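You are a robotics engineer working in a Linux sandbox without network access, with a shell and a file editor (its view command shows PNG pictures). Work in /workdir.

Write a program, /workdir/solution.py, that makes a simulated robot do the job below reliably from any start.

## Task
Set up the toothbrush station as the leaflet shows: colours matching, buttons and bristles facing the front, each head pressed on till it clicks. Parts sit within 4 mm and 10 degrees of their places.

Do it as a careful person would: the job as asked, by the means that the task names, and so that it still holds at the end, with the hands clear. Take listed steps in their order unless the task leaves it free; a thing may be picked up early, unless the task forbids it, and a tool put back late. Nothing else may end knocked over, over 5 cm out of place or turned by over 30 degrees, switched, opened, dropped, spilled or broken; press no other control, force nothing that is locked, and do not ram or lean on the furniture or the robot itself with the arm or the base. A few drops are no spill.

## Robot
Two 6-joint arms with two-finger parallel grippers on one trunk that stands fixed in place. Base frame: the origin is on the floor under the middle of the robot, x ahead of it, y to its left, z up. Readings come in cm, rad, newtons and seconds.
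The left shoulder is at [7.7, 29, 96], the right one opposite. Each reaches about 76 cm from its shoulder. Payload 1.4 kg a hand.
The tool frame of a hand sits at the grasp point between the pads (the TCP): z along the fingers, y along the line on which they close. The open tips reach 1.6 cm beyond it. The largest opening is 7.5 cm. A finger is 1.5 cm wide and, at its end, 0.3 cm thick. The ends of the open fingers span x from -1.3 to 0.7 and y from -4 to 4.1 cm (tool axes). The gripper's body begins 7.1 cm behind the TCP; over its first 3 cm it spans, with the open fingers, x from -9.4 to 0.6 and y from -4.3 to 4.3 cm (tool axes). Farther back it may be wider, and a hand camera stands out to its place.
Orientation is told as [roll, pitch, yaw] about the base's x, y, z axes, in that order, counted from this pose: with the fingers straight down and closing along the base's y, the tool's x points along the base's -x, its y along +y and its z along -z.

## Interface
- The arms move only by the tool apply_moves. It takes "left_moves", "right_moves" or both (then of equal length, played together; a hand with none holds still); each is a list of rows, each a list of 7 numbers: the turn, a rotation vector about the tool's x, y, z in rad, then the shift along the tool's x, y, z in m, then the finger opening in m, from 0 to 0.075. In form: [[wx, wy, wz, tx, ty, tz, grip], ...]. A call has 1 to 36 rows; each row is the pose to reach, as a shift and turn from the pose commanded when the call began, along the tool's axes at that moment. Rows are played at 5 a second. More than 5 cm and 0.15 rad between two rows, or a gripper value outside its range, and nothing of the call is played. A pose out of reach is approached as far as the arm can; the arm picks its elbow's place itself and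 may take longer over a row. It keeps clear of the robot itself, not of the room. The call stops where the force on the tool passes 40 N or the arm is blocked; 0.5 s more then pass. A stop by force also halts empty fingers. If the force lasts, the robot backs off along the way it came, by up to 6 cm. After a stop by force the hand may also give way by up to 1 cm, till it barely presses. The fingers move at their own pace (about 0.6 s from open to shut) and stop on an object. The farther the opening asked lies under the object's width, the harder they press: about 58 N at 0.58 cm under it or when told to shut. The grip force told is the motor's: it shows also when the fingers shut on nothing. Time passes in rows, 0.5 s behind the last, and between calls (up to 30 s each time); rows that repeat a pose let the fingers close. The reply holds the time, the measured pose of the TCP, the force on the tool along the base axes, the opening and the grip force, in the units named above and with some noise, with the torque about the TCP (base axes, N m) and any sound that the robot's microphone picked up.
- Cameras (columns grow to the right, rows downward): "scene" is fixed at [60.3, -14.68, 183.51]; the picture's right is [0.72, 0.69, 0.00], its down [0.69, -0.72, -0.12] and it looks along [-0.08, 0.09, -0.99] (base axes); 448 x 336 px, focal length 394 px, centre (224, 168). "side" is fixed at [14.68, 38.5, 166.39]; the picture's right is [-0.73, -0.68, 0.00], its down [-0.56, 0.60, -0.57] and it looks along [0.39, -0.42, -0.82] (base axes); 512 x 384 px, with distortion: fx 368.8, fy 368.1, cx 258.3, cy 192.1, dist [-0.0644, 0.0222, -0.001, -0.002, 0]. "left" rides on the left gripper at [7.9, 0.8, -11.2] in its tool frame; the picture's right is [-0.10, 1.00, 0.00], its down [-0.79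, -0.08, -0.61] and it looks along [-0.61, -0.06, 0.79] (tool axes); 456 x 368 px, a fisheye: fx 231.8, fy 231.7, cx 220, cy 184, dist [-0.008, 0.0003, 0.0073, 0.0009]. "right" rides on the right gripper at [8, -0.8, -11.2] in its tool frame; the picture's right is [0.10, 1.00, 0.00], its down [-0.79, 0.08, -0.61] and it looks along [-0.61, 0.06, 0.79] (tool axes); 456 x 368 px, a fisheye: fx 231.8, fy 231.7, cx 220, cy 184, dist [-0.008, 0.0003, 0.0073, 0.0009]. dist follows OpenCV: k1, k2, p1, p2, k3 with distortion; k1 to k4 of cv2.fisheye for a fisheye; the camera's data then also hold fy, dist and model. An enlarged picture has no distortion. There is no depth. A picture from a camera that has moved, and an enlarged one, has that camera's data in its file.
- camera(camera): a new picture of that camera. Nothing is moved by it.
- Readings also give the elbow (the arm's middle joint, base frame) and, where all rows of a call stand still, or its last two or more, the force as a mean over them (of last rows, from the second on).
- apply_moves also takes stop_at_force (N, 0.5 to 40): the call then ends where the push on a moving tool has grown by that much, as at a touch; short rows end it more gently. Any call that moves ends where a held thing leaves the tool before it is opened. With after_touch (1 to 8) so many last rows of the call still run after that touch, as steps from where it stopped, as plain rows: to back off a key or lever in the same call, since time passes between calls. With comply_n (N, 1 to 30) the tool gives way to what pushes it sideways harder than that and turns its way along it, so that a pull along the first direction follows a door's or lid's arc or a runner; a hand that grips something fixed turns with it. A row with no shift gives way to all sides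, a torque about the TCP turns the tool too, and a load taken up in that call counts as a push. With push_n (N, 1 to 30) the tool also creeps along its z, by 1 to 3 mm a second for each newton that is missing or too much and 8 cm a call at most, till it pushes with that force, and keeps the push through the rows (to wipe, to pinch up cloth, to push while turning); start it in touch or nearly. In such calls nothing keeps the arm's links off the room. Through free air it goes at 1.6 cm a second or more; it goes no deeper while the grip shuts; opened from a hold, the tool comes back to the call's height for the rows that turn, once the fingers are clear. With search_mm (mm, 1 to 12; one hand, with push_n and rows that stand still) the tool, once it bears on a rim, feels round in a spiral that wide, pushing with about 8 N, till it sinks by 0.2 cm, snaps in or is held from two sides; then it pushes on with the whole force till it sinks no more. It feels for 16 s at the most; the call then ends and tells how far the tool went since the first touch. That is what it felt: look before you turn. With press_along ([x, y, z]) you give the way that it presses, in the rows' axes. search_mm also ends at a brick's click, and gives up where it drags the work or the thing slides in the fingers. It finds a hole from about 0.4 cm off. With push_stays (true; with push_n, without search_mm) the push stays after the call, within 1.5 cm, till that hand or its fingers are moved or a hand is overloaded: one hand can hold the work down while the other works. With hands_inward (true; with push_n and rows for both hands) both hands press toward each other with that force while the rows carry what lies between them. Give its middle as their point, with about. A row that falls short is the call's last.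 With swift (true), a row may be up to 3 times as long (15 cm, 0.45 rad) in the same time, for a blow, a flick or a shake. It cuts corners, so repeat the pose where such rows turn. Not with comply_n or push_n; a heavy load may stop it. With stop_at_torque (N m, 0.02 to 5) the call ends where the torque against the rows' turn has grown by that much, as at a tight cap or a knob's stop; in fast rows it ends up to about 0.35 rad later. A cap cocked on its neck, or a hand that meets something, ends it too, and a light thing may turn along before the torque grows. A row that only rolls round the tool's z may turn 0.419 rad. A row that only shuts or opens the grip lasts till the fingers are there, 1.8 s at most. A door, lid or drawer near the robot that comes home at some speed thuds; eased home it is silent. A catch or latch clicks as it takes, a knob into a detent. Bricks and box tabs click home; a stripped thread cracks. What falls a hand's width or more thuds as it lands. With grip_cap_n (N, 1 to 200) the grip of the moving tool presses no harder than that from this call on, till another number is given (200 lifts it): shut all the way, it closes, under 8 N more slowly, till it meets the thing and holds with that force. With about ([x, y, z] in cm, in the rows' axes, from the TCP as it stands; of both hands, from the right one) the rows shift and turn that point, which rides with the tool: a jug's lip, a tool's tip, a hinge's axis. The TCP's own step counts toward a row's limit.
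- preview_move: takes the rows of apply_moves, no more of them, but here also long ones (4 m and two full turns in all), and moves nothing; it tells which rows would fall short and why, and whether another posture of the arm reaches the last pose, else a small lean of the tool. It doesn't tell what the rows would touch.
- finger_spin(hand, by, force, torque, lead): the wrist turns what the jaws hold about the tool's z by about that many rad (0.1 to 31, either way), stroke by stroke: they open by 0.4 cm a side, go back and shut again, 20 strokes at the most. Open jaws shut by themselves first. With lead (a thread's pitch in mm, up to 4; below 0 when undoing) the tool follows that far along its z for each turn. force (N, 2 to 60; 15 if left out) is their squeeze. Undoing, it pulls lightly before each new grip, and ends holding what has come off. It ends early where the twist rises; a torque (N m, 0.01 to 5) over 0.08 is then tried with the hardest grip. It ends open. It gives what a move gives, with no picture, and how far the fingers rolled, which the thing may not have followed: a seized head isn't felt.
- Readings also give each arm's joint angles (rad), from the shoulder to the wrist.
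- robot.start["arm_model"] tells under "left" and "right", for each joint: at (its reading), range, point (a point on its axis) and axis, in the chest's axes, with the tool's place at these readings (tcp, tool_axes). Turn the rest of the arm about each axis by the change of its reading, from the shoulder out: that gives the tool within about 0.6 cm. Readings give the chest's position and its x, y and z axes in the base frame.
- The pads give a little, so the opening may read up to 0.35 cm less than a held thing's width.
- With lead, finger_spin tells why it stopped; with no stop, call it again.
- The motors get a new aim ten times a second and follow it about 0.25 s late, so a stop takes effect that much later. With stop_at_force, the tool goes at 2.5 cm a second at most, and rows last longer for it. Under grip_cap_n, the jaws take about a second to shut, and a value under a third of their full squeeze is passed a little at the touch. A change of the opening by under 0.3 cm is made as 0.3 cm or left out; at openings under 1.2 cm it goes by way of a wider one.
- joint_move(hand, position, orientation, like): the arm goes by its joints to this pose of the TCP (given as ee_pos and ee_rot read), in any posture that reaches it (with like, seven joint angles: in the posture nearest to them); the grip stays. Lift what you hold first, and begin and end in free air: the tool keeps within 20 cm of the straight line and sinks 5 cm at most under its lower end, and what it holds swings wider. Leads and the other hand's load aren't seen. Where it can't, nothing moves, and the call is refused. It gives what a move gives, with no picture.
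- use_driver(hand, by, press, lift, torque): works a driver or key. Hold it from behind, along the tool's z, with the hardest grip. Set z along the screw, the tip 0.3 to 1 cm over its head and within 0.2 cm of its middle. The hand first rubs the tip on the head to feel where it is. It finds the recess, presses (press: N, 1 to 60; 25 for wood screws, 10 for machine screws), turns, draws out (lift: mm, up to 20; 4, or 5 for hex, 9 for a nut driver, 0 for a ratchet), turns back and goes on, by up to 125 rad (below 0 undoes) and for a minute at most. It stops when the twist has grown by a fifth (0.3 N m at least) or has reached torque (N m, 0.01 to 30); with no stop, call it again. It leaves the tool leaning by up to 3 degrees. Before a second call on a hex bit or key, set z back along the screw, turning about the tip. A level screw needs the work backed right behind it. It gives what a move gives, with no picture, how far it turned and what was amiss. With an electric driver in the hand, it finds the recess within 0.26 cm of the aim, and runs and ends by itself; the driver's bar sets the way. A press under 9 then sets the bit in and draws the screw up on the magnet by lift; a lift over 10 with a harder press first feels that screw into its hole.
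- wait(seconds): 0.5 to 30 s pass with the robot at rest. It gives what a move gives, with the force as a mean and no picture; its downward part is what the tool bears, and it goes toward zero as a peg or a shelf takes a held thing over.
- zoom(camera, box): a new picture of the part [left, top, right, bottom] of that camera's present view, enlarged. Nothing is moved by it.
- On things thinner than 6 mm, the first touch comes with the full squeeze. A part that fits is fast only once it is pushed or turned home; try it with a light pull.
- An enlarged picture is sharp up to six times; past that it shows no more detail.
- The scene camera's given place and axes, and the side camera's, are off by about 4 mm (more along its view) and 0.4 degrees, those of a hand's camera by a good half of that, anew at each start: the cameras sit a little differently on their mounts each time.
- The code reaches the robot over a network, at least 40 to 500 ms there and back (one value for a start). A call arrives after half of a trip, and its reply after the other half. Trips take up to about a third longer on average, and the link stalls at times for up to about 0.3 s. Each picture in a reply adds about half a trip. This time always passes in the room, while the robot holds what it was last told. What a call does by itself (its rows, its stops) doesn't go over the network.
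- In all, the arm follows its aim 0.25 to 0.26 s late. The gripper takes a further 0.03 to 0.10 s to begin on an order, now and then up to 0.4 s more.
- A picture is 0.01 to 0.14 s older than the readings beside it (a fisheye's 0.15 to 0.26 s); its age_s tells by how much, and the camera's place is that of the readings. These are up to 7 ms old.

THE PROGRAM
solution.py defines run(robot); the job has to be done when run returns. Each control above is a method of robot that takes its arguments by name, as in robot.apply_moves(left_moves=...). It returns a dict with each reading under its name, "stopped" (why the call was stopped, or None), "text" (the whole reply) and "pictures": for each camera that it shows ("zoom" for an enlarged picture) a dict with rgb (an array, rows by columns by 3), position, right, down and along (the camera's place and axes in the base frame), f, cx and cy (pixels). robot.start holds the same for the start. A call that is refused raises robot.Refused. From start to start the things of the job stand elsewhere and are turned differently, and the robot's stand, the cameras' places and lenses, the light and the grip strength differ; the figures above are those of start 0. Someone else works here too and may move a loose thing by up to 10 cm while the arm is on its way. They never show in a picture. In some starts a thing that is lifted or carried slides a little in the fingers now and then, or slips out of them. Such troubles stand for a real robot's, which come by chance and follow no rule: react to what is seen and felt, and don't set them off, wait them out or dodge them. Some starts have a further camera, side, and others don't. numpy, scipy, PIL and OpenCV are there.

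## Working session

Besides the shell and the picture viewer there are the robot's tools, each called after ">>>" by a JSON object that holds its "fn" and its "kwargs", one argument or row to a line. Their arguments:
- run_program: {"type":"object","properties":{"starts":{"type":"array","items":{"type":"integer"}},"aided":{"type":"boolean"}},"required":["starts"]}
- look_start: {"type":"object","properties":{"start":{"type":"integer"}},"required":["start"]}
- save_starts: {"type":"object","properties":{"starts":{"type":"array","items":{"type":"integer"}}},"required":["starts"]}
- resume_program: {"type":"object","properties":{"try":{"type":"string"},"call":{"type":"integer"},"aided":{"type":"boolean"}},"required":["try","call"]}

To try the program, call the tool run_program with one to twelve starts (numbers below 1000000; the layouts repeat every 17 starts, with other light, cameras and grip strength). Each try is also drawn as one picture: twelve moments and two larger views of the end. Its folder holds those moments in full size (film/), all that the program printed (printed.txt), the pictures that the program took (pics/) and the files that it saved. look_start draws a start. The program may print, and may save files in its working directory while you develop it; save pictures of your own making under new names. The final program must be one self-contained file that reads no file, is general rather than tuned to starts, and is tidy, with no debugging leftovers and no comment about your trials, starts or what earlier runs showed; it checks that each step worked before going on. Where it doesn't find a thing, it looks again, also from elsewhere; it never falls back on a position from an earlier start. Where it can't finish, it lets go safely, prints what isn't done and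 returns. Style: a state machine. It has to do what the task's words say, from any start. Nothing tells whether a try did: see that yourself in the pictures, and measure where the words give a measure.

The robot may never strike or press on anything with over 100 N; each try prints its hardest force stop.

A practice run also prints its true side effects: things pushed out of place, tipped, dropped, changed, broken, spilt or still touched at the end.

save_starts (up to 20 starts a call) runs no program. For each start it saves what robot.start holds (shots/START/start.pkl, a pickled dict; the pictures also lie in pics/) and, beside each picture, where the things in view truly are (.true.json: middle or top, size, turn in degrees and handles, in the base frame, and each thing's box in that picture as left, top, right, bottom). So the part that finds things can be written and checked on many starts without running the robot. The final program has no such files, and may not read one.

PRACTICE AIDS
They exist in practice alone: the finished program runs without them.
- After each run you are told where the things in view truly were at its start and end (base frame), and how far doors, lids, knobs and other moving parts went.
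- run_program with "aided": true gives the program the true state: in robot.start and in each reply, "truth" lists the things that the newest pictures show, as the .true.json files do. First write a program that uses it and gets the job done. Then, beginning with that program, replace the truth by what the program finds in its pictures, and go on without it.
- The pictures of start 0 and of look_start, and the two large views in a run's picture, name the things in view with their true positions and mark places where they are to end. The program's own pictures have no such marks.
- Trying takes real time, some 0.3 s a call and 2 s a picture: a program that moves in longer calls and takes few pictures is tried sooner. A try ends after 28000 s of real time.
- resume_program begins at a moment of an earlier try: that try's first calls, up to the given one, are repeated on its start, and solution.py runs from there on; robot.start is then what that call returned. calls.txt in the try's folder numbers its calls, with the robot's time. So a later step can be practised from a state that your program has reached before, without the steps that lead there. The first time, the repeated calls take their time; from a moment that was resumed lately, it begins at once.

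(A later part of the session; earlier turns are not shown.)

```bash
cd /workdir && cat src/p3*.py src/p4*.py
```

```text
# ------------------------------------------------------------------ pictures

# hue (degrees), its leeway, and the saturation from which the colour counts at all and fully
HUES = {"teal": (177, 18, 0.17, 0.34), "pink": (343, 16, 0.14, 0.27), "yellow": (47, 10, 0.26, 0.42),
        "purple": (272, 20, 0.20, 0.35), "blue": (208, 13, 0.14, 0.25),
        "tuft": (205, 20, 0.12, 0.30), "wood": (33, 8, 0.18, 0.32)}


def white_balance(rgb):
    """The gains that turn the brightest pale parts of a picture grey."""
    pixels = cv2.blur(np.float32(rgb), (5, 5)).reshape(-1, 3)
    pixels = pixels[(pixels.min(1) > 0.7 * pixels.max(1)) & (pixels.max(1) < 250)]
    if len(pixels) < 500:
        return np.ones(3)
    white = pixels[np.argsort(-pixels.min(1))[:max(len(pixels) // 25, 200)]].mean(0)
    return white.mean() / white


def camera_pose(data):
    axes = np.array([data["right"], data["down"], data["along"]]).T
    return Pose(data["position"], Rotation.from_matrix(axes).as_matrix())


class View:
    """The geometry of an undistorted picture."""

    def __init__(self, f, centre, size, eye):
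        self.f, self.centre, self.size, self.eye = f, centre, size, eye

    def project(self, points):
        at = self.eye.into(points)
        return self.f * at[..., :2] / np.maximum(at[..., 2:], 0.5) + self.centre

    def quick_pixels(self, points):
        """As project, for a large float32 array of rows by columns by 3."""
        at = cv2.transform(points, np.c_[self.eye.R.T, -self.eye.p @ self.eye.R])
        return at[..., :2] * (np.float32(self.f) / np.maximum(at[..., 2:], np.float32(0.5))) + np.float32(self.centre)

    def rays(self, pixels):
        flat = (np.asarray(pixels, float) - self.centre) / self.f
        return unit(np.concatenate([flat, np.ones_like(flat[..., :1])], -1) @ self.eye.R.T)

    def on_level(self, pixels, z):
        way = self.rays(pixels)
        return self.eye.p + way * (z - self.eye.p[2]) / np.minimum(way[..., 2:], -1e-3)

    def shows(self, points, border=4):
        at = self.project(points)
        return ((at > border) & (at < self.size - 1 - border)).all(-1) & (
            self.eye.into(points)[..., 2] > 1)

    @staticmethod
    def sample(image, pixels):
        at = np.float32(pixels)
        return cv2.remap(image, at[..., 0], at[..., 1], cv2.INTER_LINEAR,
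                         borderMode=cv2.BORDER_REPLICATE)

    def across(self, edges):
        """For each edge point: its pixel, the unit step outward across the edge in the picture,
        and how many pixels it moves that way for a cm along each axis."""
        at = self.project(edges.place)
        along = unit(self.project(edges.place + 0.01 * edges.tangent) - at)
        normal = np.c_[-along[:, 1], along[:, 0]]
        rate = np.stack([((self.project(edges.place + 0.01 * e) - at) * normal).sum(1) / 0.01
                         for e in np.eye(3)], 1)
        side = np.where((rate * edges.outward).sum(1) < 0, -1, 1)[:, None]
        return at, normal * side, rate * side


class Picture(View):
    """An undistorted picture, with a map of how well each pixel matches each colour."""

    def __init__(self, data, gains=1.0):
        super().__init__(data["f"], np.array([data["cx"], data["cy"]]) - 0.5,
                         np.array(data["rgb"].shape[1::-1]), camera_pose(data))
        self.rgb = cv2.GaussianBlur(np.float32(data["rgb"] / 255 * gains), (0, 0), 0.7)
        self.light = cv2.GaussianBlur(np.float32(data["rgb"] / 255 * gains) ** 2.2, (0, 0), 0.7)
        self.hue, self.saturation, self.value = cv2.split(cv2.cvtColor(self.rgb, cv2.COLOR_RGB2HSV))
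        self.maps = {}
        self.grain = np.median(norm(self.rgb[::4, 1:] - self.rgb[::4, :-1]))

    def edge_distances(self):
        """For each of eight directions: how far each pixel is from an edge that faces that way."""
        smooth = cv2.GaussianBlur(self.rgb, (0, 0), 1.0)
        slopes = np.stack([cv2.Sobel(smooth, cv2.CV_32F, k, 1 - k) for k in (1, 0)], -1)
        dx, dy = np.take_along_axis(slopes, dot(slopes, slopes).argmax(2)[..., None, None], 2)[:, :, 0].T
        least = 1000 * max(0.025, 6 * self.grain)
        edges = cv2.Canny(np.int16(1000 * dx.T), np.int16(1000 * dy.T), least, 1.6 * least, L2gradient=True)
        facing = np.degrees(2 * np.arctan2(dy.T, dx.T))
        return np.stack([cv2.distanceTransform(np.uint8((edges == 0) | (abs(wrapped(facing - 45 * k)) > 42)),
                                               cv2.DIST_L2, 3) for k in range(8)])

    def edge_distance(self, pixels, normals):
        facing = np.round(heading(normals) / 22.5).astype(int) % 8
        x, y = np.moveaxis(np.int32(np.clip(pixels + 0.5, 0, self.size - 1)), -1, 0)
        return self.edge_distances[facing, y, x]

    def match(self, colour):
        if colour not in self.maps:
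            if colour in HUES:
                hue, leeway, low, high = HUES[colour]
                found = (ramp(abs(wrapped(self.hue - hue)), 1.6 * leeway, leeway)
                         * ramp(self.saturation, low, high) * ramp(self.value, 0.05, 0.12))
                if colour in ("yellow", "wood"):
                    yellowish = ramp(self.hue + 22 * self.saturation, 47, 52)
                    found *= yellowish if colour == "yellow" else 1 - yellowish
            elif colour == "board":
                found = 1 - self.match("wood")
            elif colour == "dark":
                found = ramp(-np.log10(self.value + 0.01), 0.1, 1.1)
            elif colour == "white":
                found = ramp(self.saturation, 0.3, 0.18) * ramp(self.value, 0.2, 1.0) * 1.6
            elif colour == "pale":
                found = 0.8 * ramp(self.saturation * ramp(self.value, 0.1, 0.25), 0.36, 0.18)
            elif colour == "rough":
                shade = np.log(self.rgb.mean(2) + 0.05)
                ripple = cv2.GaussianBlur(abs(shade - cv2.GaussianBlur(shade, (0, 0), 1.5)), (0, 0), 2.0)
                found = ramp(cv2.morphologyEx(ripple, cv2.MORPH_OPEN, np.ones((9, 9))), 0.018, 0.04)
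            elif colour == "smooth":
                found = 1 - self.match("rough")
            elif colour == "cream":
                warmth = (self.rgb[..., 0] - self.rgb[..., 1]) / (self.value + 0.02)
                found = ramp(self.saturation, 0.26, 0.16) * ramp(warmth, -0.05, -0.02) * ramp(self.value, 0.15, 0.25)
            else:
                found = np.ones_like(self.value)
            self.maps[colour] = np.float32(found)
        return self.maps[colour]

    def find_edges(self, edges, reach):
        """For each edge point: how far outward (px) the edge truly lies, how sharp it is and how
        well its colours fit (both 0 to 1), whether it is too dark or too like its
        background to show, and its rate."""
        at, normal, rate = self.across(edges)
        steps = np.arange(-reach - 5, reach + 3.01, 0.5)
        line = at[:, None] + steps[:, None] * normal[:, None]
        aside = normal[:, None, ::-1] * (1, -1)
        light = sum(self.sample(self.light, line[:, 4:] + k * aside) for k in (-1.2, 0, 1.2)) / 3
        rgb = light ** (1 / 2.2)
        match = np.zeros(line.shape[:2])
        for colour in set(edges.colour):
            match[edges.colour == colour] = self.sample(self.match(colour), line[edges.colour == colour])
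        contrast = norm(rgb[:, 7:-5] - rgb[:, 5:-7])
        inside, outside = np.maximum(match[:, 6:-10], 0.7 * match[:, :-16]), match[:, 14:-2]
        glossy = edges.colour == "blue"
        if glossy.any():
            deep = self.sample(self.match("blue"), (at - along(0.9 * norm(rate), normal))[glossy, None])
            inside[glossy] = np.maximum(inside[glossy], 0.7 * deep)
        fits = ramp(inside - outside, 0, 0.4)
        plain = np.isin(edges.colour, ("pale", "any"))
        fits[plain] = np.maximum(fits[plain], 0.6 * ramp(inside[plain], 0, 0.2))
        steps = steps[10:-6]
        peak = np.zeros(contrast.shape, bool)
        peak[:, 1:-1] = (contrast[:, 1:-1] >= contrast[:, :-2]) & (contrast[:, 1:-1] > contrast[:, 2:])
        score = np.sqrt(contrast) * (0.15 + fits) * peak * (1 - 0.4 * (steps / reach) ** 2)
        i, j = np.arange(len(at)), np.clip(score.argmax(1), 1, len(steps) - 2)
        near = light[i[:, None], j[:, None] + np.arange(2, 11)]
        share = (near * (rgb[i, j + 9] - rgb[i, j + 3])[:, None]).sum(2)
        slope = np.maximum(np.diff(share, axis=1), 1e-9) ** 2
        offset = steps[j] + slope @ np.arange(-1.75, 1.8, 0.5) / slope.sum(1)
        sharp = ramp(contrast[i, j] / max(self.grain, 0.003), 1.5, 4.5) * peak[i, j]
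        blended = (match[:, np.abs(np.arange(match.shape[1]) - 2 * reach - 10) <= 5].min(1) > 0.6) & ~plain
        blended |= rgb.max((1, 2)) < 0.17
        return offset, sharp, ramp(fits[i, j], 0.05, 0.35), blended, rate


class Photo(View):
    """What the album keeps of a picture: the posture it was taken in, the pixels that nothing
    covered, and where it shows the colours of the table and the parts."""

    def __init__(self, picture, arm, uncovered):
        super().__init__(picture.f, picture.centre, picture.size, picture.eye)
        self.arm, self.q, self.uncovered = arm, arm.q, np.float16(uncovered)
        self.maps = {colour: np.uint8(255 * picture.match(colour))
                     for colour in COLOURS + ("cream", "purple", "blue", "wood")}

# ---------------------------------------------------------------------- arms

JOINTS = [0, 1, 3, 4, 5, 6]
LINK_MASSES = np.array([0.0, 1.4, 1.0, 0.45, 0.35, 0.7])
FRICTION_LAG = np.radians([0.04, 0.22, 0.02, 0.66, 0.38, 0.38])
STIR = np.radians([0.02, 0.02, 0.03, 0.05, 0.05, 0.08])
SERVO_GIVE = np.radians([0.15, 0.15, 0.15, 4.0, 4.0, 4.0])
FOLD = np.array([0, 0, 0, 0.02, 0, 0])  # the camera meets the forearm just before the wrist's end
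OPEN = 7.5

# What the readings may be off by: the arm's foot, the joints' zeros, their sag per N m, the
# camera's mount, play in the joints, and a rest that changes slowly with the posture.
FOOT, ZEROS, SAG, MOUNT, PLAY, REST = (slice(k, k + 6) for k in range(0, 36, 6))
ARM_SPREAD = np.r_[0.7, 0.4, 0.4, np.radians([0.5, 1.3, 0.4]),
                   np.radians([0.4, 0.8, 1.3, 2.0, 2.0, 2.5]),
                   np.radians([0.01, 0.08, 0.15, 0.25, 0.35, 0.8]),
                   0.22, 0.22, 0.3, np.radians([0.3, 0.3, 0.3]),
                   np.radians([0.04, 0.03, 0.03, 0.05, 0.09, 0.09]),
                   0.08, 0.08, 0.08, np.radians([0.12, 0.12, 0.12])]


# A finger in the tool's axes: at each z, the x of its slanted edge and its thickness.
FINGER = np.array([(1.45, -0.9, 0.3), (0.8, -1.4, 0.5), (0, -2.0, 0.7), (-1, -2.75, 0.95),
                   (-2, -3.5, 1.2), (-3.2, -4.9, 1.5), (-4.6, -6.7, 1.8), (-6.1, -9.4, 2.1)])
FINGER_BALLS = np.array([(x, thick / 2, z, thick / 2) for z, back, thick in FINGER for x in
                         np.linspace(back + thick / 2, 0.7 - thick / 2, int(3.7 - back / 3))])
PALM_BALLS = np.array([(x, y, -7.7, 1.4) for x in (-8.2, -6.3, -4.4, -2.5, -0.6) for y in (-3, -1, 1, 3)]
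                      + [(-4.4, 0, z, 3.2) for z in (-10.5, -13, -15.5, -18)] + [(-8.3, 0, -10.3, 1.9)])
STALK_BALLS = np.array([(x, 0, -12, 0.7) for x in (-0.5, 1, 2.5, 4, 5.5, 7)] + [(8.5, 0, -12, 1.65)])
FINGERS = slice(0, 2 * len(FINGER_BALLS))


def tool_pose(reply, side):
    spin = Rotation.from_euler("xyz", reply[side + "_ee_rot"]).as_matrix()
    return Pose(reply[side + "_ee_pos"], spin @ FINGERS_DOWN)


class Arm:
    """One arm: its kinematics as read, their estimated errors, and its latest readings."""

    def __init__(self, start, side):
        model, chest = start["arm_model"][side], np.array(start["chest position"])
        self.side, self.sign = side, 1 if side == "left" else -1
        self.q0 = np.array(model["at"])[JOINTS]
        self.limits = np.array(model["range"])[JOINTS]
        self.points = np.array(model["point"])[JOINTS] + chest
        self.axes = unit(np.array(model["axis"])[JOINTS])
        self.tool0 = Pose(model["tcp"] + chest,
                          Rotation.from_matrix(np.array(model["tool_axes"]).T).as_matrix())
        self.square_up()
        self.lens = start["pictures"][side]
        self.gains = white_balance(self.lens["rgb"])
        self.mount = tool_pose(start, side).inverse() @ camera_pose(self.lens)
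        self.errors = np.zeros(len(ARM_SPREAD))
        self.errors[SAG] = np.radians([0, 0.04, 0.05, 0.3, 0.9, 0.3])
        self.q, self.grip = self.q0, OPEN
        self.read(start)
        self.anchor()

    def anchor(self):
        """Notes that the command lies where the arm is, as at the start and after a stop."""
        self.told = self.q
        self.trend, self.bias, self.strain = np.zeros((3, 6))

    def square_up(self):
        """Restates the model with the wrist straight and its axes exactly square to each other."""
        straight = np.r_[self.q0[:4], np.pi / 2, self.q0[5]]
        (self.tool0, points, axes), self.q0 = self.chain(straight), straight
        axes[1:4] = unit(square_to(axes[1], axes[0]))
        axes[4] = unit(square_to(axes[4], axes[1]))
        axes[5] = unit(square_to(square_to(axes[5], axes[1]), axes[4]))
        points[4:] = points[4] + dot(points[5] - points[4], axes[4]) * axes[4]
        self.points, self.axes = points[0] + square_to(points - points[0], axes[1]), axes

    def read(self, reply):
        """Takes in a reply's readings and returns how far each joint has moved."""
        q = self.solve(tool_pose(reply, self.side))
        moved, self.q = q - self.q, q
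        self.opening = reply[self.side + "_opening"]
        self.force = np.array(reply.get(self.side + "_mean force", reply[self.side + "_force"]))
        return moved

    def chain(self, q):
        """The tool's pose, and each joint's point and axis, for ideal joints at q."""
        turns = turn(along(q - self.q0, self.axes))
        R, p = np.eye(3), np.zeros(3)
        points, axes = np.empty((2,) + q.shape + (3,))
        for i in range(6):
            points[..., i, :], axes[..., i, :] = R @ self.points[i] + p, R @ self.axes[i]
            R = R @ turns[..., i, :, :]
            p = points[..., i, :] - R @ self.points[i]
        return Pose(p, R) @ self.tool0, points, axes

    def solve(self, tool):
        """The ideal joint angles for a tool pose, elbow up. Beyond reach the elbow is straight."""
        (foot, shoulder, elbow, wrist, centre, _), axes = self.points, self.axes
        moved = tool @ self.tool0.inverse()
        target = moved.out(centre) - foot
        swivel = angle_about(axes[0], centre - foot, target)
        back = turn(along(-swivel, axes[0]))
        R, hinge = back @ moved.R, axes[1]
        aside = np.arcsin(np.clip(dot(R @ axes[5], cross(axes[4], axes[5])), -1, 1))
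        pitch = angle_about(hinge, axes[5], R @ axes[5])
        pitched = turn(along(pitch, hinge))
        roll = angle_about(R @ axes[5], pitched @ axes[4], R @ axes[4])
        span = turned(back, target) + foot - pitched @ (centre - wrist) - shoulder
        upper, fore = elbow - shoulder, wrist - elbow
        cos = (dot(span, span) - upper @ upper - fore @ fore) / (2 * norm(upper) * norm(fore))
        bend = np.arccos(np.clip(cos, -1, 1)) - angle_about(hinge, upper, fore)
        lift = angle_about(hinge, upper + turn(along(bend, hinge)) @ fore, span)
        q = self.q0 + np.stack([swivel, lift, bend, pitch - lift - bend, aside, roll], -1)
        return (q + np.pi) % (2 * np.pi) - np.pi

    def weights(self, q):
        """Roughly the torque (N m) that the arm's own weight puts on each joint."""
        tool, points, axes = self.chain(q)
        ends = np.concatenate([points[..., 1:, :], tool.p[..., None, :]], -2)
        middles = points + np.array([0.5, 0.5, 0.5, 1, 0.2, 0.55])[:, None] * (ends - points)
        borne = np.triu(np.ones((6, 6))) * LINK_MASSES
        moment = borne @ middles - borne.sum(1)[:, None] * points
        return 0.098 * dot(axes, cross(moment, -EZ))

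    def bear(self, point, force):
        """Notes the torques (N m) of a force on the tool, at a point given in the tool's axes."""
        tool, points, axes = self.chain(self.q + self.bent(self.q))
        self.strain = dot(axes, cross(tool.out(point) - points, force @ self.foot().R)) / 100

    def bent(self, q):
        return self.errors[ZEROS] + self.errors[PLAY] + self.errors[SAG] * (self.weights(q) + self.strain)

    def foot(self):
        origin = Pose(self.points[0])
        return origin.nudged(self.errors[FOOT]) @ origin.inverse()

    def frames(self, q):
        """Where the tool and the joints truly are when the joints read q."""
        tool, points, _ = self.chain(q + self.bent(q))
        foot = self.foot()
        return (foot @ tool).nudged(self.errors[REST]), foot.out(points)

    def hand(self):
        return self.frames(self.q)[0]

    def hand_rates(self):
        """How the true tool pose changes with each error."""
        tool, points, axes = self.chain(self.q + self.bent(self.q))
        J = np.vstack([cross(axes, tool.p - points).T, axes.T])
        return np.hstack([lever(self.points[0], tool.p), J, J * (self.weights(self.q) + self.strain),
                          np.zeros((6, 6)), J, np.eye(6)])

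    def eye_in_hand(self):
        return self.mount.nudged(self.errors[MOUNT])

    def joints_for(self, hand):
        """The readings at which the tool truly has this pose."""
        q = self.solve(self.foot().inverse() @ hand.nudged(-self.errors[REST]))
        return q - self.bent(q - self.bent(q))

    def leeway(self, q):
        """How far (rad) a posture is from the joints' ends and from a straight elbow."""
        low, high = self.limits.T - (np.minimum(self.errors[ZEROS], 0), np.maximum(self.errors[ZEROS] + FOLD, 0))
        ends = np.minimum(q - low, high - q).min(-1)
        return np.minimum(ends, q[..., 2] - 0.42)

    def gripper_balls(self, opening):
        """The gripper as balls (x, y, z, radius) in the tool's axes; the last is the camera."""
        finger = FINGER_BALLS + (0, opening / 2, 0, 0)
        return np.vstack([finger, finger * (1, -1, 1, 1), PALM_BALLS,
                          STALK_BALLS + (0, self.mount.p[1], 0, 0)])

    @staticmethod
    def link_balls(joints):
        """The links as balls, from the shoulder to the wrist's motor: centres and radii."""
        foot, shoulder, elbow, wrist, centre, _ = np.moveaxis(joints, -2, 0)
        outward = unit(cross(cross(EZ, centre - foot), wrist - centre))
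        centres = ([shoulder + k / 6 * (elbow - shoulder) for k in range(6)]
                   + [elbow + k / 7 * (wrist - elbow) for k in range(8)] + [centre + 6.3 * outward])
        return np.stack(centres, -2), np.r_[[4.2] * 6, 5, 4.2, [3.6] * 5, 4.2, 4.1]

    def balls(self):
        """The whole arm as it stands: centres and radii."""
        (hand, joints), gripper = self.frames(self.q), self.gripper_balls(self.opening)
        centres, radii = self.link_balls(joints)
        return np.vstack([hand.out(gripper[:, :3]), centres]), np.r_[gripper[:, 3], radii]

    def hides(self, points, eye, margin=0.1):
        """Which points lie behind this arm, as the eye sees them."""
        centres, radii = self.balls()
        bulky = (radii > 0.65) & (norm(centres - eye) > 4)
        centres, way = centres[bulky] - eye, unit(points - eye)
        depth = way @ centres.T
        hidden = ((dot(centres, centres) - depth ** 2 < (radii[bulky] + 0.4) ** 2) & (depth > 0)
                  & (depth < norm(points - eye)[:, None])).any(1)
        hand = self.hand()
        way, eye = (points - eye) @ hand.R, hand.into(eye)
        for side in (-1, 1):
            normals = np.array([EX, EZ, [-0.8, 0, 0.6], -EZ, -side * EY, [0, side, 0.24]])
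            limits = np.array([0.7, 1.6, 1.6, 7.1, -self.opening / 2, self.opening / 2 + 0.7])
            rate = way @ normals.T
            t = (limits + margin - normals @ eye) / np.where(abs(rate) < 1e-9, 1e-9, rate)
            hidden |= np.where(rate < 0, t, 0).max(1) < np.where(rate >= 0, t, 1.03).min(1)
        return hidden

    def window(self, points):
        """The box in the fisheye picture whose enlargement shows these points."""
        at = (self.hand() @ self.eye_in_hand()).into(points)
        flat = np.clip(at[:, :2] / np.maximum(at[:, 2:], 1.0), (-1.2, -1.1), (1.2, 0.8))
        middle = (flat.min(0) + flat.max(0)) / 2
        half = np.maximum(np.ptp(flat, axis=0) / 2, 0.6 * max(np.ptp(flat, axis=0).max() / 2, 0.25))
        corners = middle + half * np.array([[(-1, -1), (-1, 1)], [(1, -1), (1, 1)]])
        radius = np.maximum(norm(corners), 1e-6)
        bent = along(self.lens["f"] * np.arctan(radius) / radius, corners) + (self.lens["cx"], self.lens["cy"])
        box = [bent[0, :, 0].max(), bent[:, 0, 1].max(), bent[1, :, 0].min(), bent[:, 1, 1].min()]
        return [int(round(v)) for v in np.clip(box, 0, self.lens["rgb"].shape[1::-1] * 2)]
```

```bash
cd /workdir && cat src/p5*.py
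```

```text
# --------------------------------------------------------------------- world

SAFE_LEAD = 25


class Body:
    """A rigid thing, placed relative to a parent: the table, a hand or another thing."""

    def __init__(self, name, kind, shape, colour=None):
        self.name, self.kind, self.shape, self.colour = name, kind, shape, colour
        self.middle = LENGTH.get(kind, 0) / 2 * EZ
        self.parent, self.local, self.sure = None, Pose(), False
        self.marks, self.lead = marks_of(kind, colour), 0.0
        self.solids = [part for part in shape if part.solid]
        self.skin = np.vstack([np.zeros((0, 3))] + [part.skin() for part in self.solids])

    def bounds(self, pose):
        corners = pose.out(np.vstack([part.corners for part in self.solids]))
        return corners.min(0), corners.max(0)

    def flip(self):
        return Pose(2 * self.middle, turn(np.pi * EX))

    def lookalikes(self):
        """Changes of its pose that leave its outline much the same."""
        spins = [Pose(R=yawed(a)) for a in (range(0, 360, 45) if self.kind in FACED else [0])]
        either_way = self.loose and not self.sure and self.kind in FACED + ("beaker",)
        return spins + [self.flip() @ spin for spin in spins if either_way]

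    @property
    def loose(self):
        return self.parent == "table"

    def nudge(self, twist):
        about = Pose(self.middle)
        self.local = (self.local @ about).nudged(twist) @ about.inverse()


def spread(shift, degrees, axes=np.eye(3)):
    """A pose's covariance from its standard deviations along the given axes."""
    root = lever(np.zeros(3), np.zeros(3), axes) * np.r_[np.ones(3) * shift,
                                                         np.ones(3) * np.radians(degrees)]
    return root @ root.T


class World:
    """One Kalman filter over both arms' errors and the poses of all things."""

    def __init__(self, arms):
        self.arms, self.bodies, self.slots = arms, {}, {}
        self.cov = np.zeros((0, 0))
        self.rng = np.random.default_rng(0)
        for side in arms:
            self.reset(side, np.diag(ARM_SPREAD ** 2))

    def reset(self, name, cov):
        if name not in self.slots:
            self.slots[name] = slice(len(self.cov), len(self.cov) + len(cov))
            self.cov = np.pad(self.cov, (0, len(cov)))
        slot = self.slots[name]
        self.cov[slot] = self.cov[:, slot] = 0
        self.cov[slot, slot] = cov

    def loosen(self, name, cov):
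        self.cov[self.slots[name], self.slots[name]] += cov

    def put(self, body, parent, local, cov):
        body.parent, body.local = parent, local
        self.bodies[body.name] = body
        self.reset(body.name, cov)

    def hand_over(self, name, parent):
        """Ties a thing to another parent, where it is and with all that is known about it."""
        body, point = self.bodies[name], self.middle(name)
        A = lever(point, point, self.pose(parent).R).T @ (self.rates(name, point) - self.rates(parent, point))
        body.parent, body.local = parent, self.pose(parent).inverse() @ self.pose(name)
        slot, shared = self.slots[name], A @ self.cov
        self.cov[slot], self.cov[:, slot] = shared, shared.T
        self.cov[slot, slot] = shared @ A.T

    def forget(self, name):
        for child in [body for body in self.bodies.values() if body.parent == name]:
            self.forget(child.name)
        self.bodies.pop(name, None)

    def arm_moved(self, arm, moved):
        keep = np.ones(len(ARM_SPREAD))
        keep[PLAY] = np.exp(-np.maximum(abs(moved) - 0.001, 0) / 0.004)
        keep[REST] = np.exp(-(norm(moved) / 1.0) ** 1.5)
        slot = self.slots[arm.side]
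        arm.errors *= keep
        self.cov[slot] *= keep[:, None]
        self.cov[:, slot] *= keep
        self.cov[slot, slot] += np.diag((1 - keep ** 2) * ARM_SPREAD ** 2)

    def pose(self, name):
        if name is None:
            return Pose()
        if name in self.arms:
            return self.arms[name].hand()
        return self.pose(self.bodies[name].parent) @ self.bodies[name].local

    def middle(self, name):
        return self.pose(name).out(self.bodies[name].middle)

    def eye(self, arm):
        return arm.hand() @ arm.eye_in_hand()

    def carried(self, name):
        return name in self.arms or (name is not None and self.carried(self.bodies[name].parent))

    def parts(self):
        return [body for body in self.bodies.values() if body.kind in LENGTH]

    def rates(self, name, point):
        """How a thing's twist about a point changes with the state."""
        if name in self.arms:
            found = np.zeros((6, len(self.cov)))
            found[:, self.slots[name]] = lever(self.pose(name).p, point) @ self.arms[name].hand_rates()
            return found
        if name is None:
            return np.zeros((6, len(self.cov)))
        parent = self.bodies[name].parent
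        found = self.rates(parent, point)
        found[:, self.slots[name]] += lever(self.middle(name), point, self.pose(parent).R)
        return found

    def seen_rates(self, name, arm):
        """How a thing's twist about its middle, as a hand's camera sees it, changes with the state."""
        point = self.middle(name)
        found = self.rates(name, point) - self.rates(arm.side, point)
        found[:, self.slots[arm.side]][:, MOUNT] -= lever(self.eye(arm).p, point, arm.hand().R)
        return found

    def doubt(self, name, other, point):
        """The largest standard deviation (cm) of a point of one thing relative to another."""
        A = (self.rates(name, point) - self.rates(other, point))[:3]
        return float(np.sqrt(np.linalg.eigvalsh(A @ self.cov @ A.T)[-1]))

    def turn_doubt(self, name):
        """The standard deviations (degrees) of a thing's turn about its own axes."""
        A = self.pose(name).R.T @ self.rates(name, self.middle(name))[3:]
        return np.degrees(np.sqrt(np.diag(A @ self.cov @ A.T)))

    def apply(self, step):
        for side, arm in self.arms.items():
            arm.errors += step[self.slots[side]]
        for name, body in self.bodies.items():
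            body.nudge(step[self.slots[name]])

    def update(self, model, information, pull, floor=0.0):
        """An iterated Kalman step. model() gives the offset from the measurement and its rates;
        the measurement's cost is offset.information.offset / 2 - pull.offset."""
        total = np.zeros(len(self.cov))
        for _ in range(4):
            offset, A = model()
            PA = self.cov @ A.T
            blend = np.linalg.inv(np.eye(len(A)) + information @ (A @ PA + floor))
            step = PA @ blend @ (pull - information @ (offset - A @ total)) - total
            self.apply(step)
            total += step
            if abs(A @ step).max() < 0.02:
                break
        self.cov -= PA @ blend @ information @ PA.T
        self.cov = (self.cov + self.cov.T) / 2

    def visible_edges(self, picture, body, pose):
        """The edges of a thing at this pose that nothing known hides, and how many it has in all."""
        eye = picture.eye.p
        own_eye = pose.into(eye)
        step = np.clip(6 * norm(own_eye - body.middle) / picture.f, 0.12, 1.0)
        parts = []
        for part in body.shape:
            edges = part.edges(own_eye, step)
            for other in body.shape if part.solid else ():
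                if other.solid and len(edges):
                    edges = edges[~other.hides(edges.place, own_eye, -0.04)]
            parts.append(edges)
        edges = Edges.join(parts).placed(pose)
        whole = len(edges)
        edges = edges[picture.shows(edges.place)]
        arms = [] if body.kind == "fingers" else None
        return edges[~self.hidden(edges.place, eye, [body.name], arms)], whole

    def marking(self, picture, body, pose):
        """How many more of a thing's marks look right than wrong with the thing at this pose."""
        eye, marks = picture.eye.p, body.marks
        weight = dot(marks.outward, unit(pose.into(eye) - marks.place))
        marks, weight = marks[weight > 0.3], weight[weight > 0.3]
        if not len(marks):
            return 0.0
        points = pose.out(marks.place)
        weight *= picture.shows(points) & ~self.hidden(points, eye, [body.name])
        for part in body.solids:
            weight *= ~part.hides(marks.place, pose.into(eye), -0.04)
        pixels = picture.project(points)[:, None]
        return sum((2 * picture.sample(picture.match(look), pixels)[:, 0] - 1) @ (weight * (marks.colour == look))
                   for look in set(marks.colour))

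    def hidden(self, points, eye, but, arms=None):
        """Which points lie behind an arm or a known thing, as the eye sees them."""
        hidden = np.zeros(len(points), bool)
        if not len(points):
            return hidden
        for arm in self.arms.values() if arms is None else arms:
            hidden |= arm.hides(points, eye)
        way = unit(points - eye)
        for other in self.bodies.values():
            if other.name not in but and other.kind != "leaflet":
                pose = self.pose(other.name)
                for part in other.solids:
                    if norm(square_to(pose.out(part.centre) - eye, way)).min() < part.size + 0.1:
                        hidden |= part.hides(pose.into(points), pose.into(eye), 0.1)
        return hidden

    def search(self, picture, edges, middle, prior):
        """The twist, within the prior, that best lays the edges over their colours."""
        edges = edges[self.rng.permutation(len(edges))[:120]]
        at, normal, _ = picture.across(edges)
        J = np.stack([(picture.project(edges.place + 1e-3 * (e[:3] + cross(e[3:], edges.place - middle)))
                       - at) / 1e-3 for e in np.eye(6)], 2)
        root = np.linalg.cholesky(prior + 1e-12 * np.eye(6))
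        J = np.float32(J @ root)
        mean, shape = np.zeros(6), 1.3 * np.eye(6)
        radius = norm(at - at.mean(0)).mean()
        for _ in range(7):
            scatter = np.sqrt(((np.einsum("nd,ndk->nk", normal, J) @ shape) ** 2).sum(1).mean())
            if scatter < 1.2:
                break
            blur = np.clip(0.25 * scatter, 1.0, max(0.2 * radius, 2.0))
            tried = mean + self.rng.normal(size=(900, 6)) @ shape.T
            where = at + (np.float32(tried) @ J.reshape(-1, 6).T).reshape(len(tried), -1, 2)
            score = 0.5 * ramp(picture.edge_distance(where, normal), 2 * blur + 0.5, 0).sum(1)
            score -= 0.002 * len(edges) * (tried ** 2).sum(1)
            for colour in set(edges.colour) - {"any"}:
                image, k = cv2.GaussianBlur(picture.match(colour), (0, 0), blur), edges.colour == colour
                gap = (blur + 1) * normal[k]
                score += (picture.sample(image, where[:, k] - gap)
                          - picture.sample(image, where[:, k] + gap)).sum(1)
            best = tried[np.argsort(-score)[:30]]
            mean = best[:10].mean(0)
            shape = np.linalg.cholesky(1.4 * np.cov(best.T) + 1e-6 * np.eye(6))
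        return root @ mean

    def match(self, picture, body, pose, prior):
        """Fits a thing's edges to a picture, beginning at a pose with a prior covariance."""
        about = Pose(body.middle)
        first = now = pose @ about
        edges, whole = self.visible_edges(picture, body, pose)
        if len(edges) < 12:
            return Match()
        variances, axes = np.linalg.eigh(prior[3:, 3:])
        shrink = np.eye(6)
        shrink[3:, 3:] = axes * np.minimum(1, 0.4 / np.sqrt(variances)) @ axes.T
        prior = shrink @ prior @ shrink.T
        now = now.nudged(self.search(picture, edges, now.p, prior))
        stiffness = np.zeros((7, 7))
        stiffness[:6, :6], stiffness[6, 6] = np.linalg.inv(prior + 1e-12 * np.eye(6)), 1 / 0.3 ** 2
        for reach in (6, 4, 3, 2):
            edges, whole = self.visible_edges(picture, body, now @ about.inverse())
            if len(edges) < 12:
                return Match()
            offset, sharp, fits, blended, rate = picture.find_edges(edges, reach)
            J = np.c_[rate, cross(edges.place - now.p, rate), np.ones(len(rate))]
            noise = np.hypot(0.5, 0.02 * norm(rate))
            drift, x = np.r_[first.to(now), 0], np.zeros(7)
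            for gate in (3 * reach, 1.5 * reach, reach, 0.7 * reach):
                miss = offset - J @ x
                weight = np.maximum(1 - (miss / (gate * np.maximum(noise, 1))) ** 2, 0) ** 2
                weight *= sharp * (0.2 + 0.8 * fits)
                JW = J.T * weight / noise ** 2 * min(1, 60 / len(edges))
                x = np.linalg.solve(JW @ J + stiffness, JW @ offset - stiffness @ drift)
            now = now.nudged(x[:6])
        information, pull = JW @ J, JW @ (offset - J[:, :6] @ x[:6])
        grow = information[:6, 6] / (information[6, 6] + stiffness[6, 6])
        good = (sharp * fits > 0.3) & (abs(offset - J @ x) < 2 * noise)
        drift = first.to(now)
        return Match(now, information[:6, :6] - np.outer(grow, information[6, :6]), pull[:6] - grow * pull[6],
                     edges, good, blended, whole, np.sqrt(drift @ stiffness[:6, :6] @ drift),
                     self.marking(picture, body, now @ about.inverse()))

    def floor(self, arm, name):
        """The covariance that is left when a thing has been seen well."""
        way = self.middle(name) - self.eye(arm).p
        floor = spread(0.008 + 0.0003 * norm(way), 0.3 if self.bodies[name].kind in LENGTH else 0.06)
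        floor[:3, :3] += (0.008 if self.bodies[name].kind == "ring" else 0.002) ** 2 * np.outer(way, way)
        return floor

    def measure(self, picture, arm, name, jump=None):
        """Refines a known thing from a picture; the match tells whether it was there. If it fits
        badly, it is also sought as far off as jump, a covariance in its parent's axes, allows."""
        body, pose, picture.eye = self.bodies[name], self.pose(name), self.eye(arm)
        A = self.seen_rates(name, arm)
        prior = A @ self.cov @ A.T + self.floor(arm, name)
        found, vague = self.match(picture, body, pose, prior), self.vague(body)
        if jump is None and vague and body.kind in LENGTH:
            return found
        if jump is not None and (found.quality < 0.85 or vague):
            axes = lever(pose.p, pose.p, self.pose(body.parent).R)
            changes = [Pose(), Pose()] + (body.lookalikes() if vague else [Pose()])
            matches = [found] + [self.match(picture, body, pose @ change, prior + axes @ jump @ axes.T)
                                 for change in changes[1:]]
            best = self.choose(body, matches, 1 if vague else 4 + 0.25 * found.count)
            if best:
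                found, body.local = matches[best], body.local @ changes[best]
                self.loosen(name, jump)
        if found.ok:
            self.absorb(picture, arm, name, found)
        return found

    def vague(self, body):
        """Whether a thing's place or the way that it faces is still in doubt."""
        if not body.sure or (body.kind in FACED and self.turn_doubt(body.name)[2] > 15):
            body.lead = 0.0
        return not body.sure or (body.kind in FACED and body.lead < SAFE_LEAD)

    def choose(self, body, matches, margin):
        """The index of the match to go by: the first, unless another is better by the margin. The
        lead that a facing has over its rivals adds up from picture to picture."""
        def alike(a, b):
            return norm(turn_of(a.R.T @ b.R)) < 0.7
        pose = self.pose(body.name)
        scores = {k: match.merit + body.lead * alike(match.middle, pose) for k, match in enumerate(matches) if match.ok}
        best = max(scores, key=lambda k: scores[k] - margin * (k > 0), default=0)
        if best not in scores or (best and matches[best].merit < matches[0].merit + margin):
            return 0
        if len(matches) > 3:
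            body.lead = scores[best] - max([score for k, score in scores.items()
                                            if not alike(matches[k].middle, matches[best].middle)], default=0)
        return best

    def absorb(self, picture, arm, name, found):
        seen, about = picture.eye.inverse() @ found.middle, Pose(self.bodies[name].middle)

        def model():
            return (self.eye(arm) @ seen).to(self.pose(name) @ about), self.seen_rates(name, arm)
        self.update(model, found.information, found.pull, self.floor(arm, name))
        picture.eye = self.eye(arm)


class Match:
    """How a thing's edges fitted a picture. Edges that blend with their background are excused."""

    def __init__(self, middle=None, information=None, pull=None, edges=(), good=(), blended=(),
                 whole=1, surprise=0.0, marking=0.0):
        self.middle, self.information, self.pull = middle, information, pull
        fitted, self.count = int(np.sum(good)), int(np.sum(np.logical_or(good, np.logical_not(blended))))
        self.quality, self.merit = fitted / max(self.count, 1), 2 * fitted - self.count + 2 * marking
        self.ok = fitted >= 12 and self.quality >= 0.58 and surprise < 7
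        self.clear = self.ok and fitted >= max(24, 0.55 * len(edges)) and self.quality >= 0.68
        self.absent = self.count >= max(25, 0.3 * whole) and self.quality < 0.35
```

```bash
cd /workdir && cat src/p6*.py
```

```text
# ------------------------------------------------------------------ planning

ROBOT_BODY = (Block([-60, -50, 0], [17, 50, 93]), Block([-60, -10, 0], [7, 10, 200]))
FAR = 3.0

# For each kind of part: the heights on its axis where it may be held, the best of them, how far
# beyond the TCP its axis then lies, and by how much the fingers open to take it.
HOLDS = {"handle": ((4.3, 5.4, 6.5, 7.5, 8.7, 9.9), 7.0, 0.3, 2.0),
         "ring": ((0.5,), 0.5, 1.0, 2.0),
         "head": ((1.5, 2.0, 2.4), 2.2, 0.6, 2.2),
         "timer": ((2.5, 4.3, 6.0, 7.4), 6.5, 0.2, 2.0),
         "beaker": ((3.0, 4.4, 5.8, 7.0), 5.8, 0.0, 1.9)}
PITCHES = np.arange(-150, 151, 5)
YAWS = np.arange(-180, 180, 10)
BACK_OFF = 4.5
RELEASE = 1.2
LIFT = 3.2


def shape_distance(body, points):
    return np.min([part.distance(points) for part in body.solids], 0)


class Grasps:
    """The ways to hold a part: poses of the hand in the part's axes, by hold and by yaw."""

    def __init__(self, body, arm):
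        heights, best, depth, spare = HOLDS[body.kind]
        self.width, self.opening = WIDTH[body.kind], WIDTH[body.kind] + spare
        style, height, pitch, yaw = combinations(range(3), heights, PITCHES, YAWS)
        R, cos, sin = aim(pitch, yaw), np.cos(np.radians(pitch)), np.sin(np.radians(pitch))
        # Style 0 holds it deep in the pads. The others use the very tips, which then stay clear
        # of what it rests on: 1 if it lies, 2 if it is a ring that stands.
        overlap = min(0.8, self.width / 2 - 0.32)
        depth = np.choose(style, [depth, 1.6 + (np.maximum(0.9 * cos, -0.7 * cos) - overlap)
                                  / np.maximum(abs(sin), 0.1), 1.25])
        if body.kind == "ring":
            height = np.where(style == 2, 0.18, -0.1) + (1.6 - depth) * abs(cos) + np.maximum(0.7 * sin, -0.9 * sin)
            height = np.where(style == 1, best, height)
        self.hands = Pose(along(height, EZ) - along(depth, R[..., 2]), R)
        fits = np.choose(style, [True, (abs(sin) > 0.7) & (self.width < 3), (cos > 0.4) & (body.kind == "ring")])
        slant = ramp(abs(pitch), 15, 70) if body.kind == "head" else ramp(abs(pitch), 55, 150)
        self.cost = np.where(fits, (0.15 * (height - best)) ** 2 + slant + 0.1 * (pitch < 0)
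                             + 0.4 * (style > 0), np.inf)
        shut, wide = arm.gripper_balls(self.width), arm.gripper_balls(self.width + RELEASE)
        shut[FINGERS.stop:, 3] += 0.6
        for balls, back in ((shut, 0), (wide, 1), (wide, 2)):
            for live in batches(np.flatnonzero(np.isfinite(self.cost)), 1000):
                points = self.hands[live].out(balls[:, :3] - back * EZ)
                self.cost[live[(shape_distance(body, points) - balls[:, 3]).min(1) < -0.03]] = np.inf


class Planner:
    """Finds postures and paths that keep the arms clear of everything known."""

    def __init__(self, world):
        self.world, self.grasps = world, {}
        self.rng = np.random.default_rng(0)
        self.sides = [arm.points[0, 1] + 9 * arm.sign for arm in (world.arms["right"], world.arms["left"])]
        self.obstructed = {side: [] for side in world.arms}

    def widen(self, points):
        """Notes that there is no wall as far to the sides as these points."""
        self.sides = [min(self.sides[0], points[:, 1].min()), max(self.sides[1], points[:, 1].max())]

    def other(self, arm):
        return self.world.arms["right" if arm.side == "left" else "left"]

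    def load(self, arm):
        return next((b for b in self.world.bodies.values() if b.parent == arm.side), None)

    def room_gaps(self, centres, radii, skip=()):
        """How far each ball is from the walls, the table and the things on it, up to FAR."""
        world = self.world
        gaps = np.minimum(centres[..., 1] - self.sides[0], self.sides[1] - centres[..., 1])
        gaps = np.minimum(gaps, centres[..., 2] - world.pose("table").p[2])
        gaps, radii = np.minimum(gaps - radii, FAR), np.broadcast_to(radii, gaps.shape)
        for body in world.bodies.values():
            if body.name in skip or world.carried(body.name) or not body.solids:
                continue
            pose = world.pose(body.name)
            low, high = (corner + FAR * k for corner, k in zip(body.bounds(pose), (-1, 1)))
            close = np.nonzero((centres[..., 2] - radii < high[2]) & (centres[..., 1] - radii < high[1])
                               & (centres[..., 1] + radii > low[1]) & (centres[..., 0] + radii > low[0]))
            points, sizes, found = pose.into(centres[close]), radii[close], gaps[close]
            for part in body.solids if len(points) else ():
                near = np.flatnonzero(norm(points - part.centre) < part.size + sizes + found)
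                found[near] = np.minimum(found[near], part.distance(points[near]) - sizes[near])
            gaps[close] = found
        return gaps

    def room(self, arm, q, opening, skip=(), passing=False):
        """For each posture: the room that the arm has, as a share of what it should have.
        On the way it should have more, and its load and the other arm count as well."""
        hands, joints = arm.frames(q)
        balls, (links, link_radii) = arm.gripper_balls(opening), arm.link_balls(joints)
        if passing and self.load(arm):
            skin = self.load(arm).local.out(self.load(arm).skin)
            balls = np.vstack([np.c_[skin, np.zeros(len(skin))], balls])
        centres = np.concatenate([links[:, 7:], hands.out(balls[:, :3])], 1)
        radii = np.r_[link_radii[7:], balls[:, 3]]
        wish = np.interp(radii, (0.15, 1.0, 4.0), (1.5, 1.8, 2.8) if passing else (0.5, 1.2, 2.5))
        gaps = self.room_gaps(centres, radii, skip)
        for block in ROBOT_BODY:
            gaps = np.minimum(gaps, block.distance(centres) - radii)
        ends = np.stack([centres[:, -1], hands.p], 1)
        room = np.minimum((gaps / wish).min(1), norm(ends[:, :, None] - links[:, None, :13]).min((1, 2)) - 7)
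        if passing:
            theirs, their_radii = self.other(arm).balls()
            mine, bulky = (radii > 1.3) | (radii < 0.2), (their_radii > 1.3) | (their_radii < 0.2)
            apart = norm(centres[:, mine, None] - theirs[bulky]) - radii[mine, None] - their_radii[bulky]
            room = np.minimum(room, apart.min((1, 2)) / 4 - 0.25)
        for posture in self.obstructed[arm.side]:
            room = np.minimum(room, norm((q - posture) * (10, 10, 10, 4, 2, 2)))
        return room

    def parking(self, arm):
        """A high posture that leaves the middle free: as far to the arm's side as there is room."""
        postures = np.tile(arm.solve(Pose([32, arm.points[0, 1], 105], aim(20))), (7, 1))
        postures[:, 0] += arm.sign * np.radians(np.linspace(30, 0, 7))
        return postures[np.argmax(np.minimum(self.room(arm, postures, OPEN), 1.05))]

    # ---- paths

    def route(self, arm, goal, opening):
        """The corners of a clear path in joint space from where the arm is to a posture."""
        ends = np.array([arm.q, goal])
        first, last = self.room(arm, ends, opening, passing=True)
        if last < 0:
            return None
        for corners in self.detours(arm, ends):
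            path = between(corners, 0.03)
            tools = arm.chain(path)[0]
            way = np.r_[0, np.cumsum(norm(np.diff(tools.p, axis=0)))]
            least = np.minimum(first + 0.06 * way, last + 0.06 * (way[-1] - way)) - 0.08
            if (self.room(arm, path, opening, passing=True) > np.minimum(least, 0.9)).all():
                return corners[1:]
        return None

    def detours(self, arm, ends):
        """Paths between two postures: the straight one, then ones by ever wider ways round."""
        yield ends
        hands = arm.frames(ends)[0]
        for size in (3, 5, 8, 12, 18, 25):
            rises = [size * EZ, size * (EZ - 0.6 * EX), size * (0.7 * EZ - 0.7 * hands.axis)]
            rises += list(size * (0.6 * EZ + 0.6 * self.rng.normal(size=(8, 2, 3))))
            for rise in rises:
                vias = arm.joints_for(hands.shifted(rise))
                vias = vias[arm.leeway(vias) > 0]
                for chosen in [vias[k:k + 1] for k in range(len(vias))] + [vias] * (len(vias) == 2):
                    yield np.vstack([ends[0], chosen, ends[1]])
        for _ in range(60):
            vias = ends + self.rng.normal(size=(2, 6)) * 0.25 - (0, 0.35, 0, 0, 0, 0)
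            if arm.leeway(vias).min() > 0:
                yield np.vstack([ends[0], vias, ends[1]])

    # ---- views

    def vantages(self, arm, points, distance, cost_of_way, but, lowest):
        """Postures from which the arm's camera sees these points, the best first, with the hand
        and its camera above the height lowest. cost_of_way judges the way the camera looks."""
        target = points.mean(0)
        pitch, yaw, aside, scale = combinations(np.arange(-10, 101, 11), np.arange(-96, 97, 12),
                                                (-0.45, 0, 0.45), (0.8, 1, 1.3, 1.7))
        R = aim(pitch, yaw)
        way = turned(R, unit(np.c_[0 * aside - 0.25, aside, 0 * aside + 0.97]))
        eyes = target - along(distance * scale, way)
        hands = Pose(eyes - R @ arm.mount.p, R)
        q = arm.joints_for(hands)
        allowed = (arm.leeway(q) > 0.08) & (np.minimum(eyes[:, 2], hands.p[:, 2]) > lowest)
        cost = np.where(allowed, cost_of_way(way) + abs(np.log(scale)) + 0.4 * abs(aside)
                        + 0.08 * norm(q - arm.q), np.inf)
        order = np.argsort(cost)[:np.isfinite(cost).sum()]
        for batch in batches(order, 60):
            for i in batch[self.room(arm, q[batch], arm.grip, passing=True) > 1]:
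                if self.world.hidden(points, eyes[i], but, [self.other(arm)]).mean() < 0.25:
                    yield q[i]

    # ---- grasps

    def stance_cost(self, arm, body, hands, opening, lift=LIFT):
        """What it costs to take or leave a part with the hand at each of these poses: to go
        between there and above it with the part, and between there and behind it without."""
        width = WIDTH[body.kind]
        stations = [(0 * EZ, 0, opening), (lift * EZ, 0, width), (0 * EZ, BACK_OFF, opening),
                    (0 * EZ, BACK_OFF / 3, opening), (lift / 2 * EZ, 0, width)]
        cost = 3 * hands.R[:, 2, 1] ** 2 + np.where(hands.axis[:, 2] > 0.2, np.inf, 0)
        cost[(arm.leeway(arm.solve(hands)) < -0.1) | (abs(hands.R[:, 2, 1]) > 0.6)] = np.inf
        postures = np.zeros((len(stations), len(cost), 6))
        for k, (rise, back, _) in enumerate(stations):
            live = np.flatnonzero(np.isfinite(cost))
            postures[k, live] = arm.joints_for(hands[live].shifted(rise - back * hands.axis[live]))
            leeway = arm.leeway(postures[k, live])
            cost[live] += np.where(leeway > 0.04, 0.3 * ramp(leeway, 0.5, 0) ** 2, np.inf)
        for k, (_, _, apart) in enumerate(stations):
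            for live in batches(np.flatnonzero(np.isfinite(cost)), 1000):
                room = self.room(arm, postures[k, live], apart, [body.name])
                cost[live] += np.where(room > 0.25, ramp(room, 1.1, 0) ** 2, np.inf)
        for posture in self.obstructed[arm.side]:
            cost += ramp(norm(postures - posture).min(0), 0.7, 0.1)
        return cost

    def ways_to_hold(self, body, arm):
        if (body.kind, arm.side) not in self.grasps:
            self.grasps[body.kind, arm.side] = Grasps(body, arm)
        return self.grasps[body.kind, arm.side]

    def grasp_costs(self, arm, body, pose, taking, lift=LIFT):
        """The cost of each way to hold a part at this pose, by hold and by yaw."""
        grasps = self.ways_to_hold(body, arm)
        cost, live = grasps.cost / 2, np.flatnonzero(np.isfinite(grasps.cost))
        cost[live] += self.stance_cost(arm, body, pose @ grasps.hands[live],
                                       grasps.opening if taking else grasps.width + RELEASE, lift)
        return cost.reshape(-1, len(YAWS))

    def staging_costs(self, arm, body, stages, costs, taking):
        """For each of some poses of a part: the cheapest way to hold it there, with its cost."""
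        grasps, costs = self.ways_to_hold(body, arm), costs.flatten()
        live, balls = np.flatnonzero(np.isfinite(costs)), arm.gripper_balls(grasps.opening)
        hands = stages[0] @ grasps.hands[live]
        lowest = (hands.out(balls[:, :3])[..., 2] - balls[:, 3]).min(1) - stages[0].out(body.skin)[:, 2].min()
        costs[live] += np.where((hands.axis[:, 2] < -0.3) & (lowest > 0.15), 6 * hands.R[:, 2, 1] ** 2, np.inf)
        jumbled = costs + self.rng.uniform(0, 0.7, len(costs))
        best = np.argsort(jumbled)[:min(14, np.isfinite(costs).sum())]
        found = np.full((len(stages.p), len(best) + 1), np.inf)
        if len(best):
            stage, way = combinations(range(len(stages.p)), best)
            found[:, :-1] = (costs[way] + self.stance_cost(
                arm, body, stages[stage] @ grasps.hands[way],
                grasps.opening if taking else grasps.width + RELEASE)).reshape(len(found), -1)
        return found.min(1), np.r_[best, 0][found.argmin(1)]

    @staticmethod
    def attitudes(body, grasp):
        """The ways a part may be put down from a grasp: standing, and lying under the hand."""
        side = unit(cross(EZ, grasp.R[:, 1]))
        up = -side * np.sign(side @ grasp.axis + 1e-6)
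        return ([np.eye(3)] * (body.kind != "handle")
                + [np.array([EZ, cross(up, EZ), up])] * (body.kind != "ring"))

    def stages(self, body, attitude, spots, count):
        """Free poses for a part in this attitude, turned any way, on some of these spots."""
        poses = Pose(spots[self.rng.integers(len(spots), size=4 * count)],
                     yawed(self.rng.uniform(0, 360, 4 * count)) @ attitude)
        lowest = (body.skin @ attitude[2]).min()
        poses = poses.shifted(-square_to(poses.R @ body.middle, EZ) - lowest * EZ)
        skin = poses.out(body.skin)
        floor, skin[..., 2] = skin[..., 2].min(1), np.maximum(skin[..., 2], skin[..., 2].min(1)[:, None] + 1)
        board = self.world.pose("board")
        inside = (abs(board.into(skin)[..., :2]) < np.array(BOARD_HALF) - 0.7).all((1, 2))
        free = self.room_gaps(skin, 0, [body.name]).min(1) > 0.95
        return poses[np.flatnonzero(free & (inside | (floor < board.p[2] - 0.5)))[:count]]

    @staticmethod
    def edge_cost(body, stages, spots):
        """What it costs that a part could roll from each of these poses toward the table's edge."""
        roll = 8 * cross(stages.axis, EZ)
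        ends = stages.out(body.middle) + np.array([roll, -roll])
        return 0.15 * np.maximum(norm((ends[:, :, None] - spots)[..., :2]).min(2).max(0) - 1, 0)

    def transfer(self, body, goal, turn_cost, spots, lift, aside=False):
        """The next move that brings a part toward a goal: an arm, the hand's pose in the part's
        axes, and where to put it down on the way (None: at the goal, unless it is to go aside).
        turn_cost says what it costs, by YAWS, to leave it turned at the goal. None if there is
        no such move."""
        arms, pose = list(self.world.arms.values()), self.world.pose(body.name)
        take = [self.grasp_costs(arm, body, pose, True) for arm in arms]
        leave = [self.grasp_costs(arm, body, goal, False, lift) for arm in arms]
        leave = [np.min([np.roll(costs, -yaw // 10, 1) + extra for yaw, extra in zip(YAWS, turn_cost)], 0)
                 for costs in leave]
        options = [(np.inf if aside else (a + b).min(), arm, (a + b).argmin(), None)
                   for arm, a, b in zip(arms, take, leave)]
        if min(option[0] for option in options) > 2.5:
            for arm, costs in zip(arms, take):
                options += self.staged_options(arm, body, costs, leave, spots)
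        cost, arm, way, stage = min(options, key=lambda option: option[0])
        return (arm, self.ways_to_hold(body, arm).hands[way], stage) if cost < np.inf else None

    def staged_options(self, arm, body, take, leave, spots):
        """Moves that put a part down, standing or lying, where a hand can take it to the goal."""
        if not np.isfinite(take.min()):
            return []
        options = []
        for attitude in self.attitudes(body, self.ways_to_hold(body, arm).hands[take.argmin()]):
            stages = self.stages(body, attitude, spots, 250)
            if not len(stages.p):
                continue
            first, way = self.staging_costs(arm, body, stages, take, False)
            first += self.edge_cost(body, stages, spots)
            order = np.argsort(first)[:min(150, np.isfinite(first).sum())]
            for helper, costs in zip(self.world.arms.values(), leave) if len(order) else ():
                total = 1.5 + first[order] + self.staging_costs(helper, body, stages[order], costs, True)[0]
                best = order[total.argmin()]
                options.append((total.min(), arm, way[best], stages[best]))
        return options

    def resting_place(self, arm, body, spots):
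        """A free pose in which the arm can put down the part that it holds, or None."""
        grasp = body.local.inverse()
        stages = Pose.join([self.stages(body, attitude, spots, 300) for attitude in self.attitudes(body, grasp)])
        for gap in (0, 0.5, 1.0, 2.0, 4.0):
            cost = self.stance_cost(arm, body, stages.shifted(gap * EZ) @ grasp, WIDTH[body.kind] + RELEASE)
            cost += 0.02 * norm(stages.p - arm.hand().p) + (stages.axis[:, 2] < 0.5)
            cost += self.edge_cost(body, stages, spots)
            if np.isfinite(cost).any():
                return stages[cost.argmin()]
        return None
```

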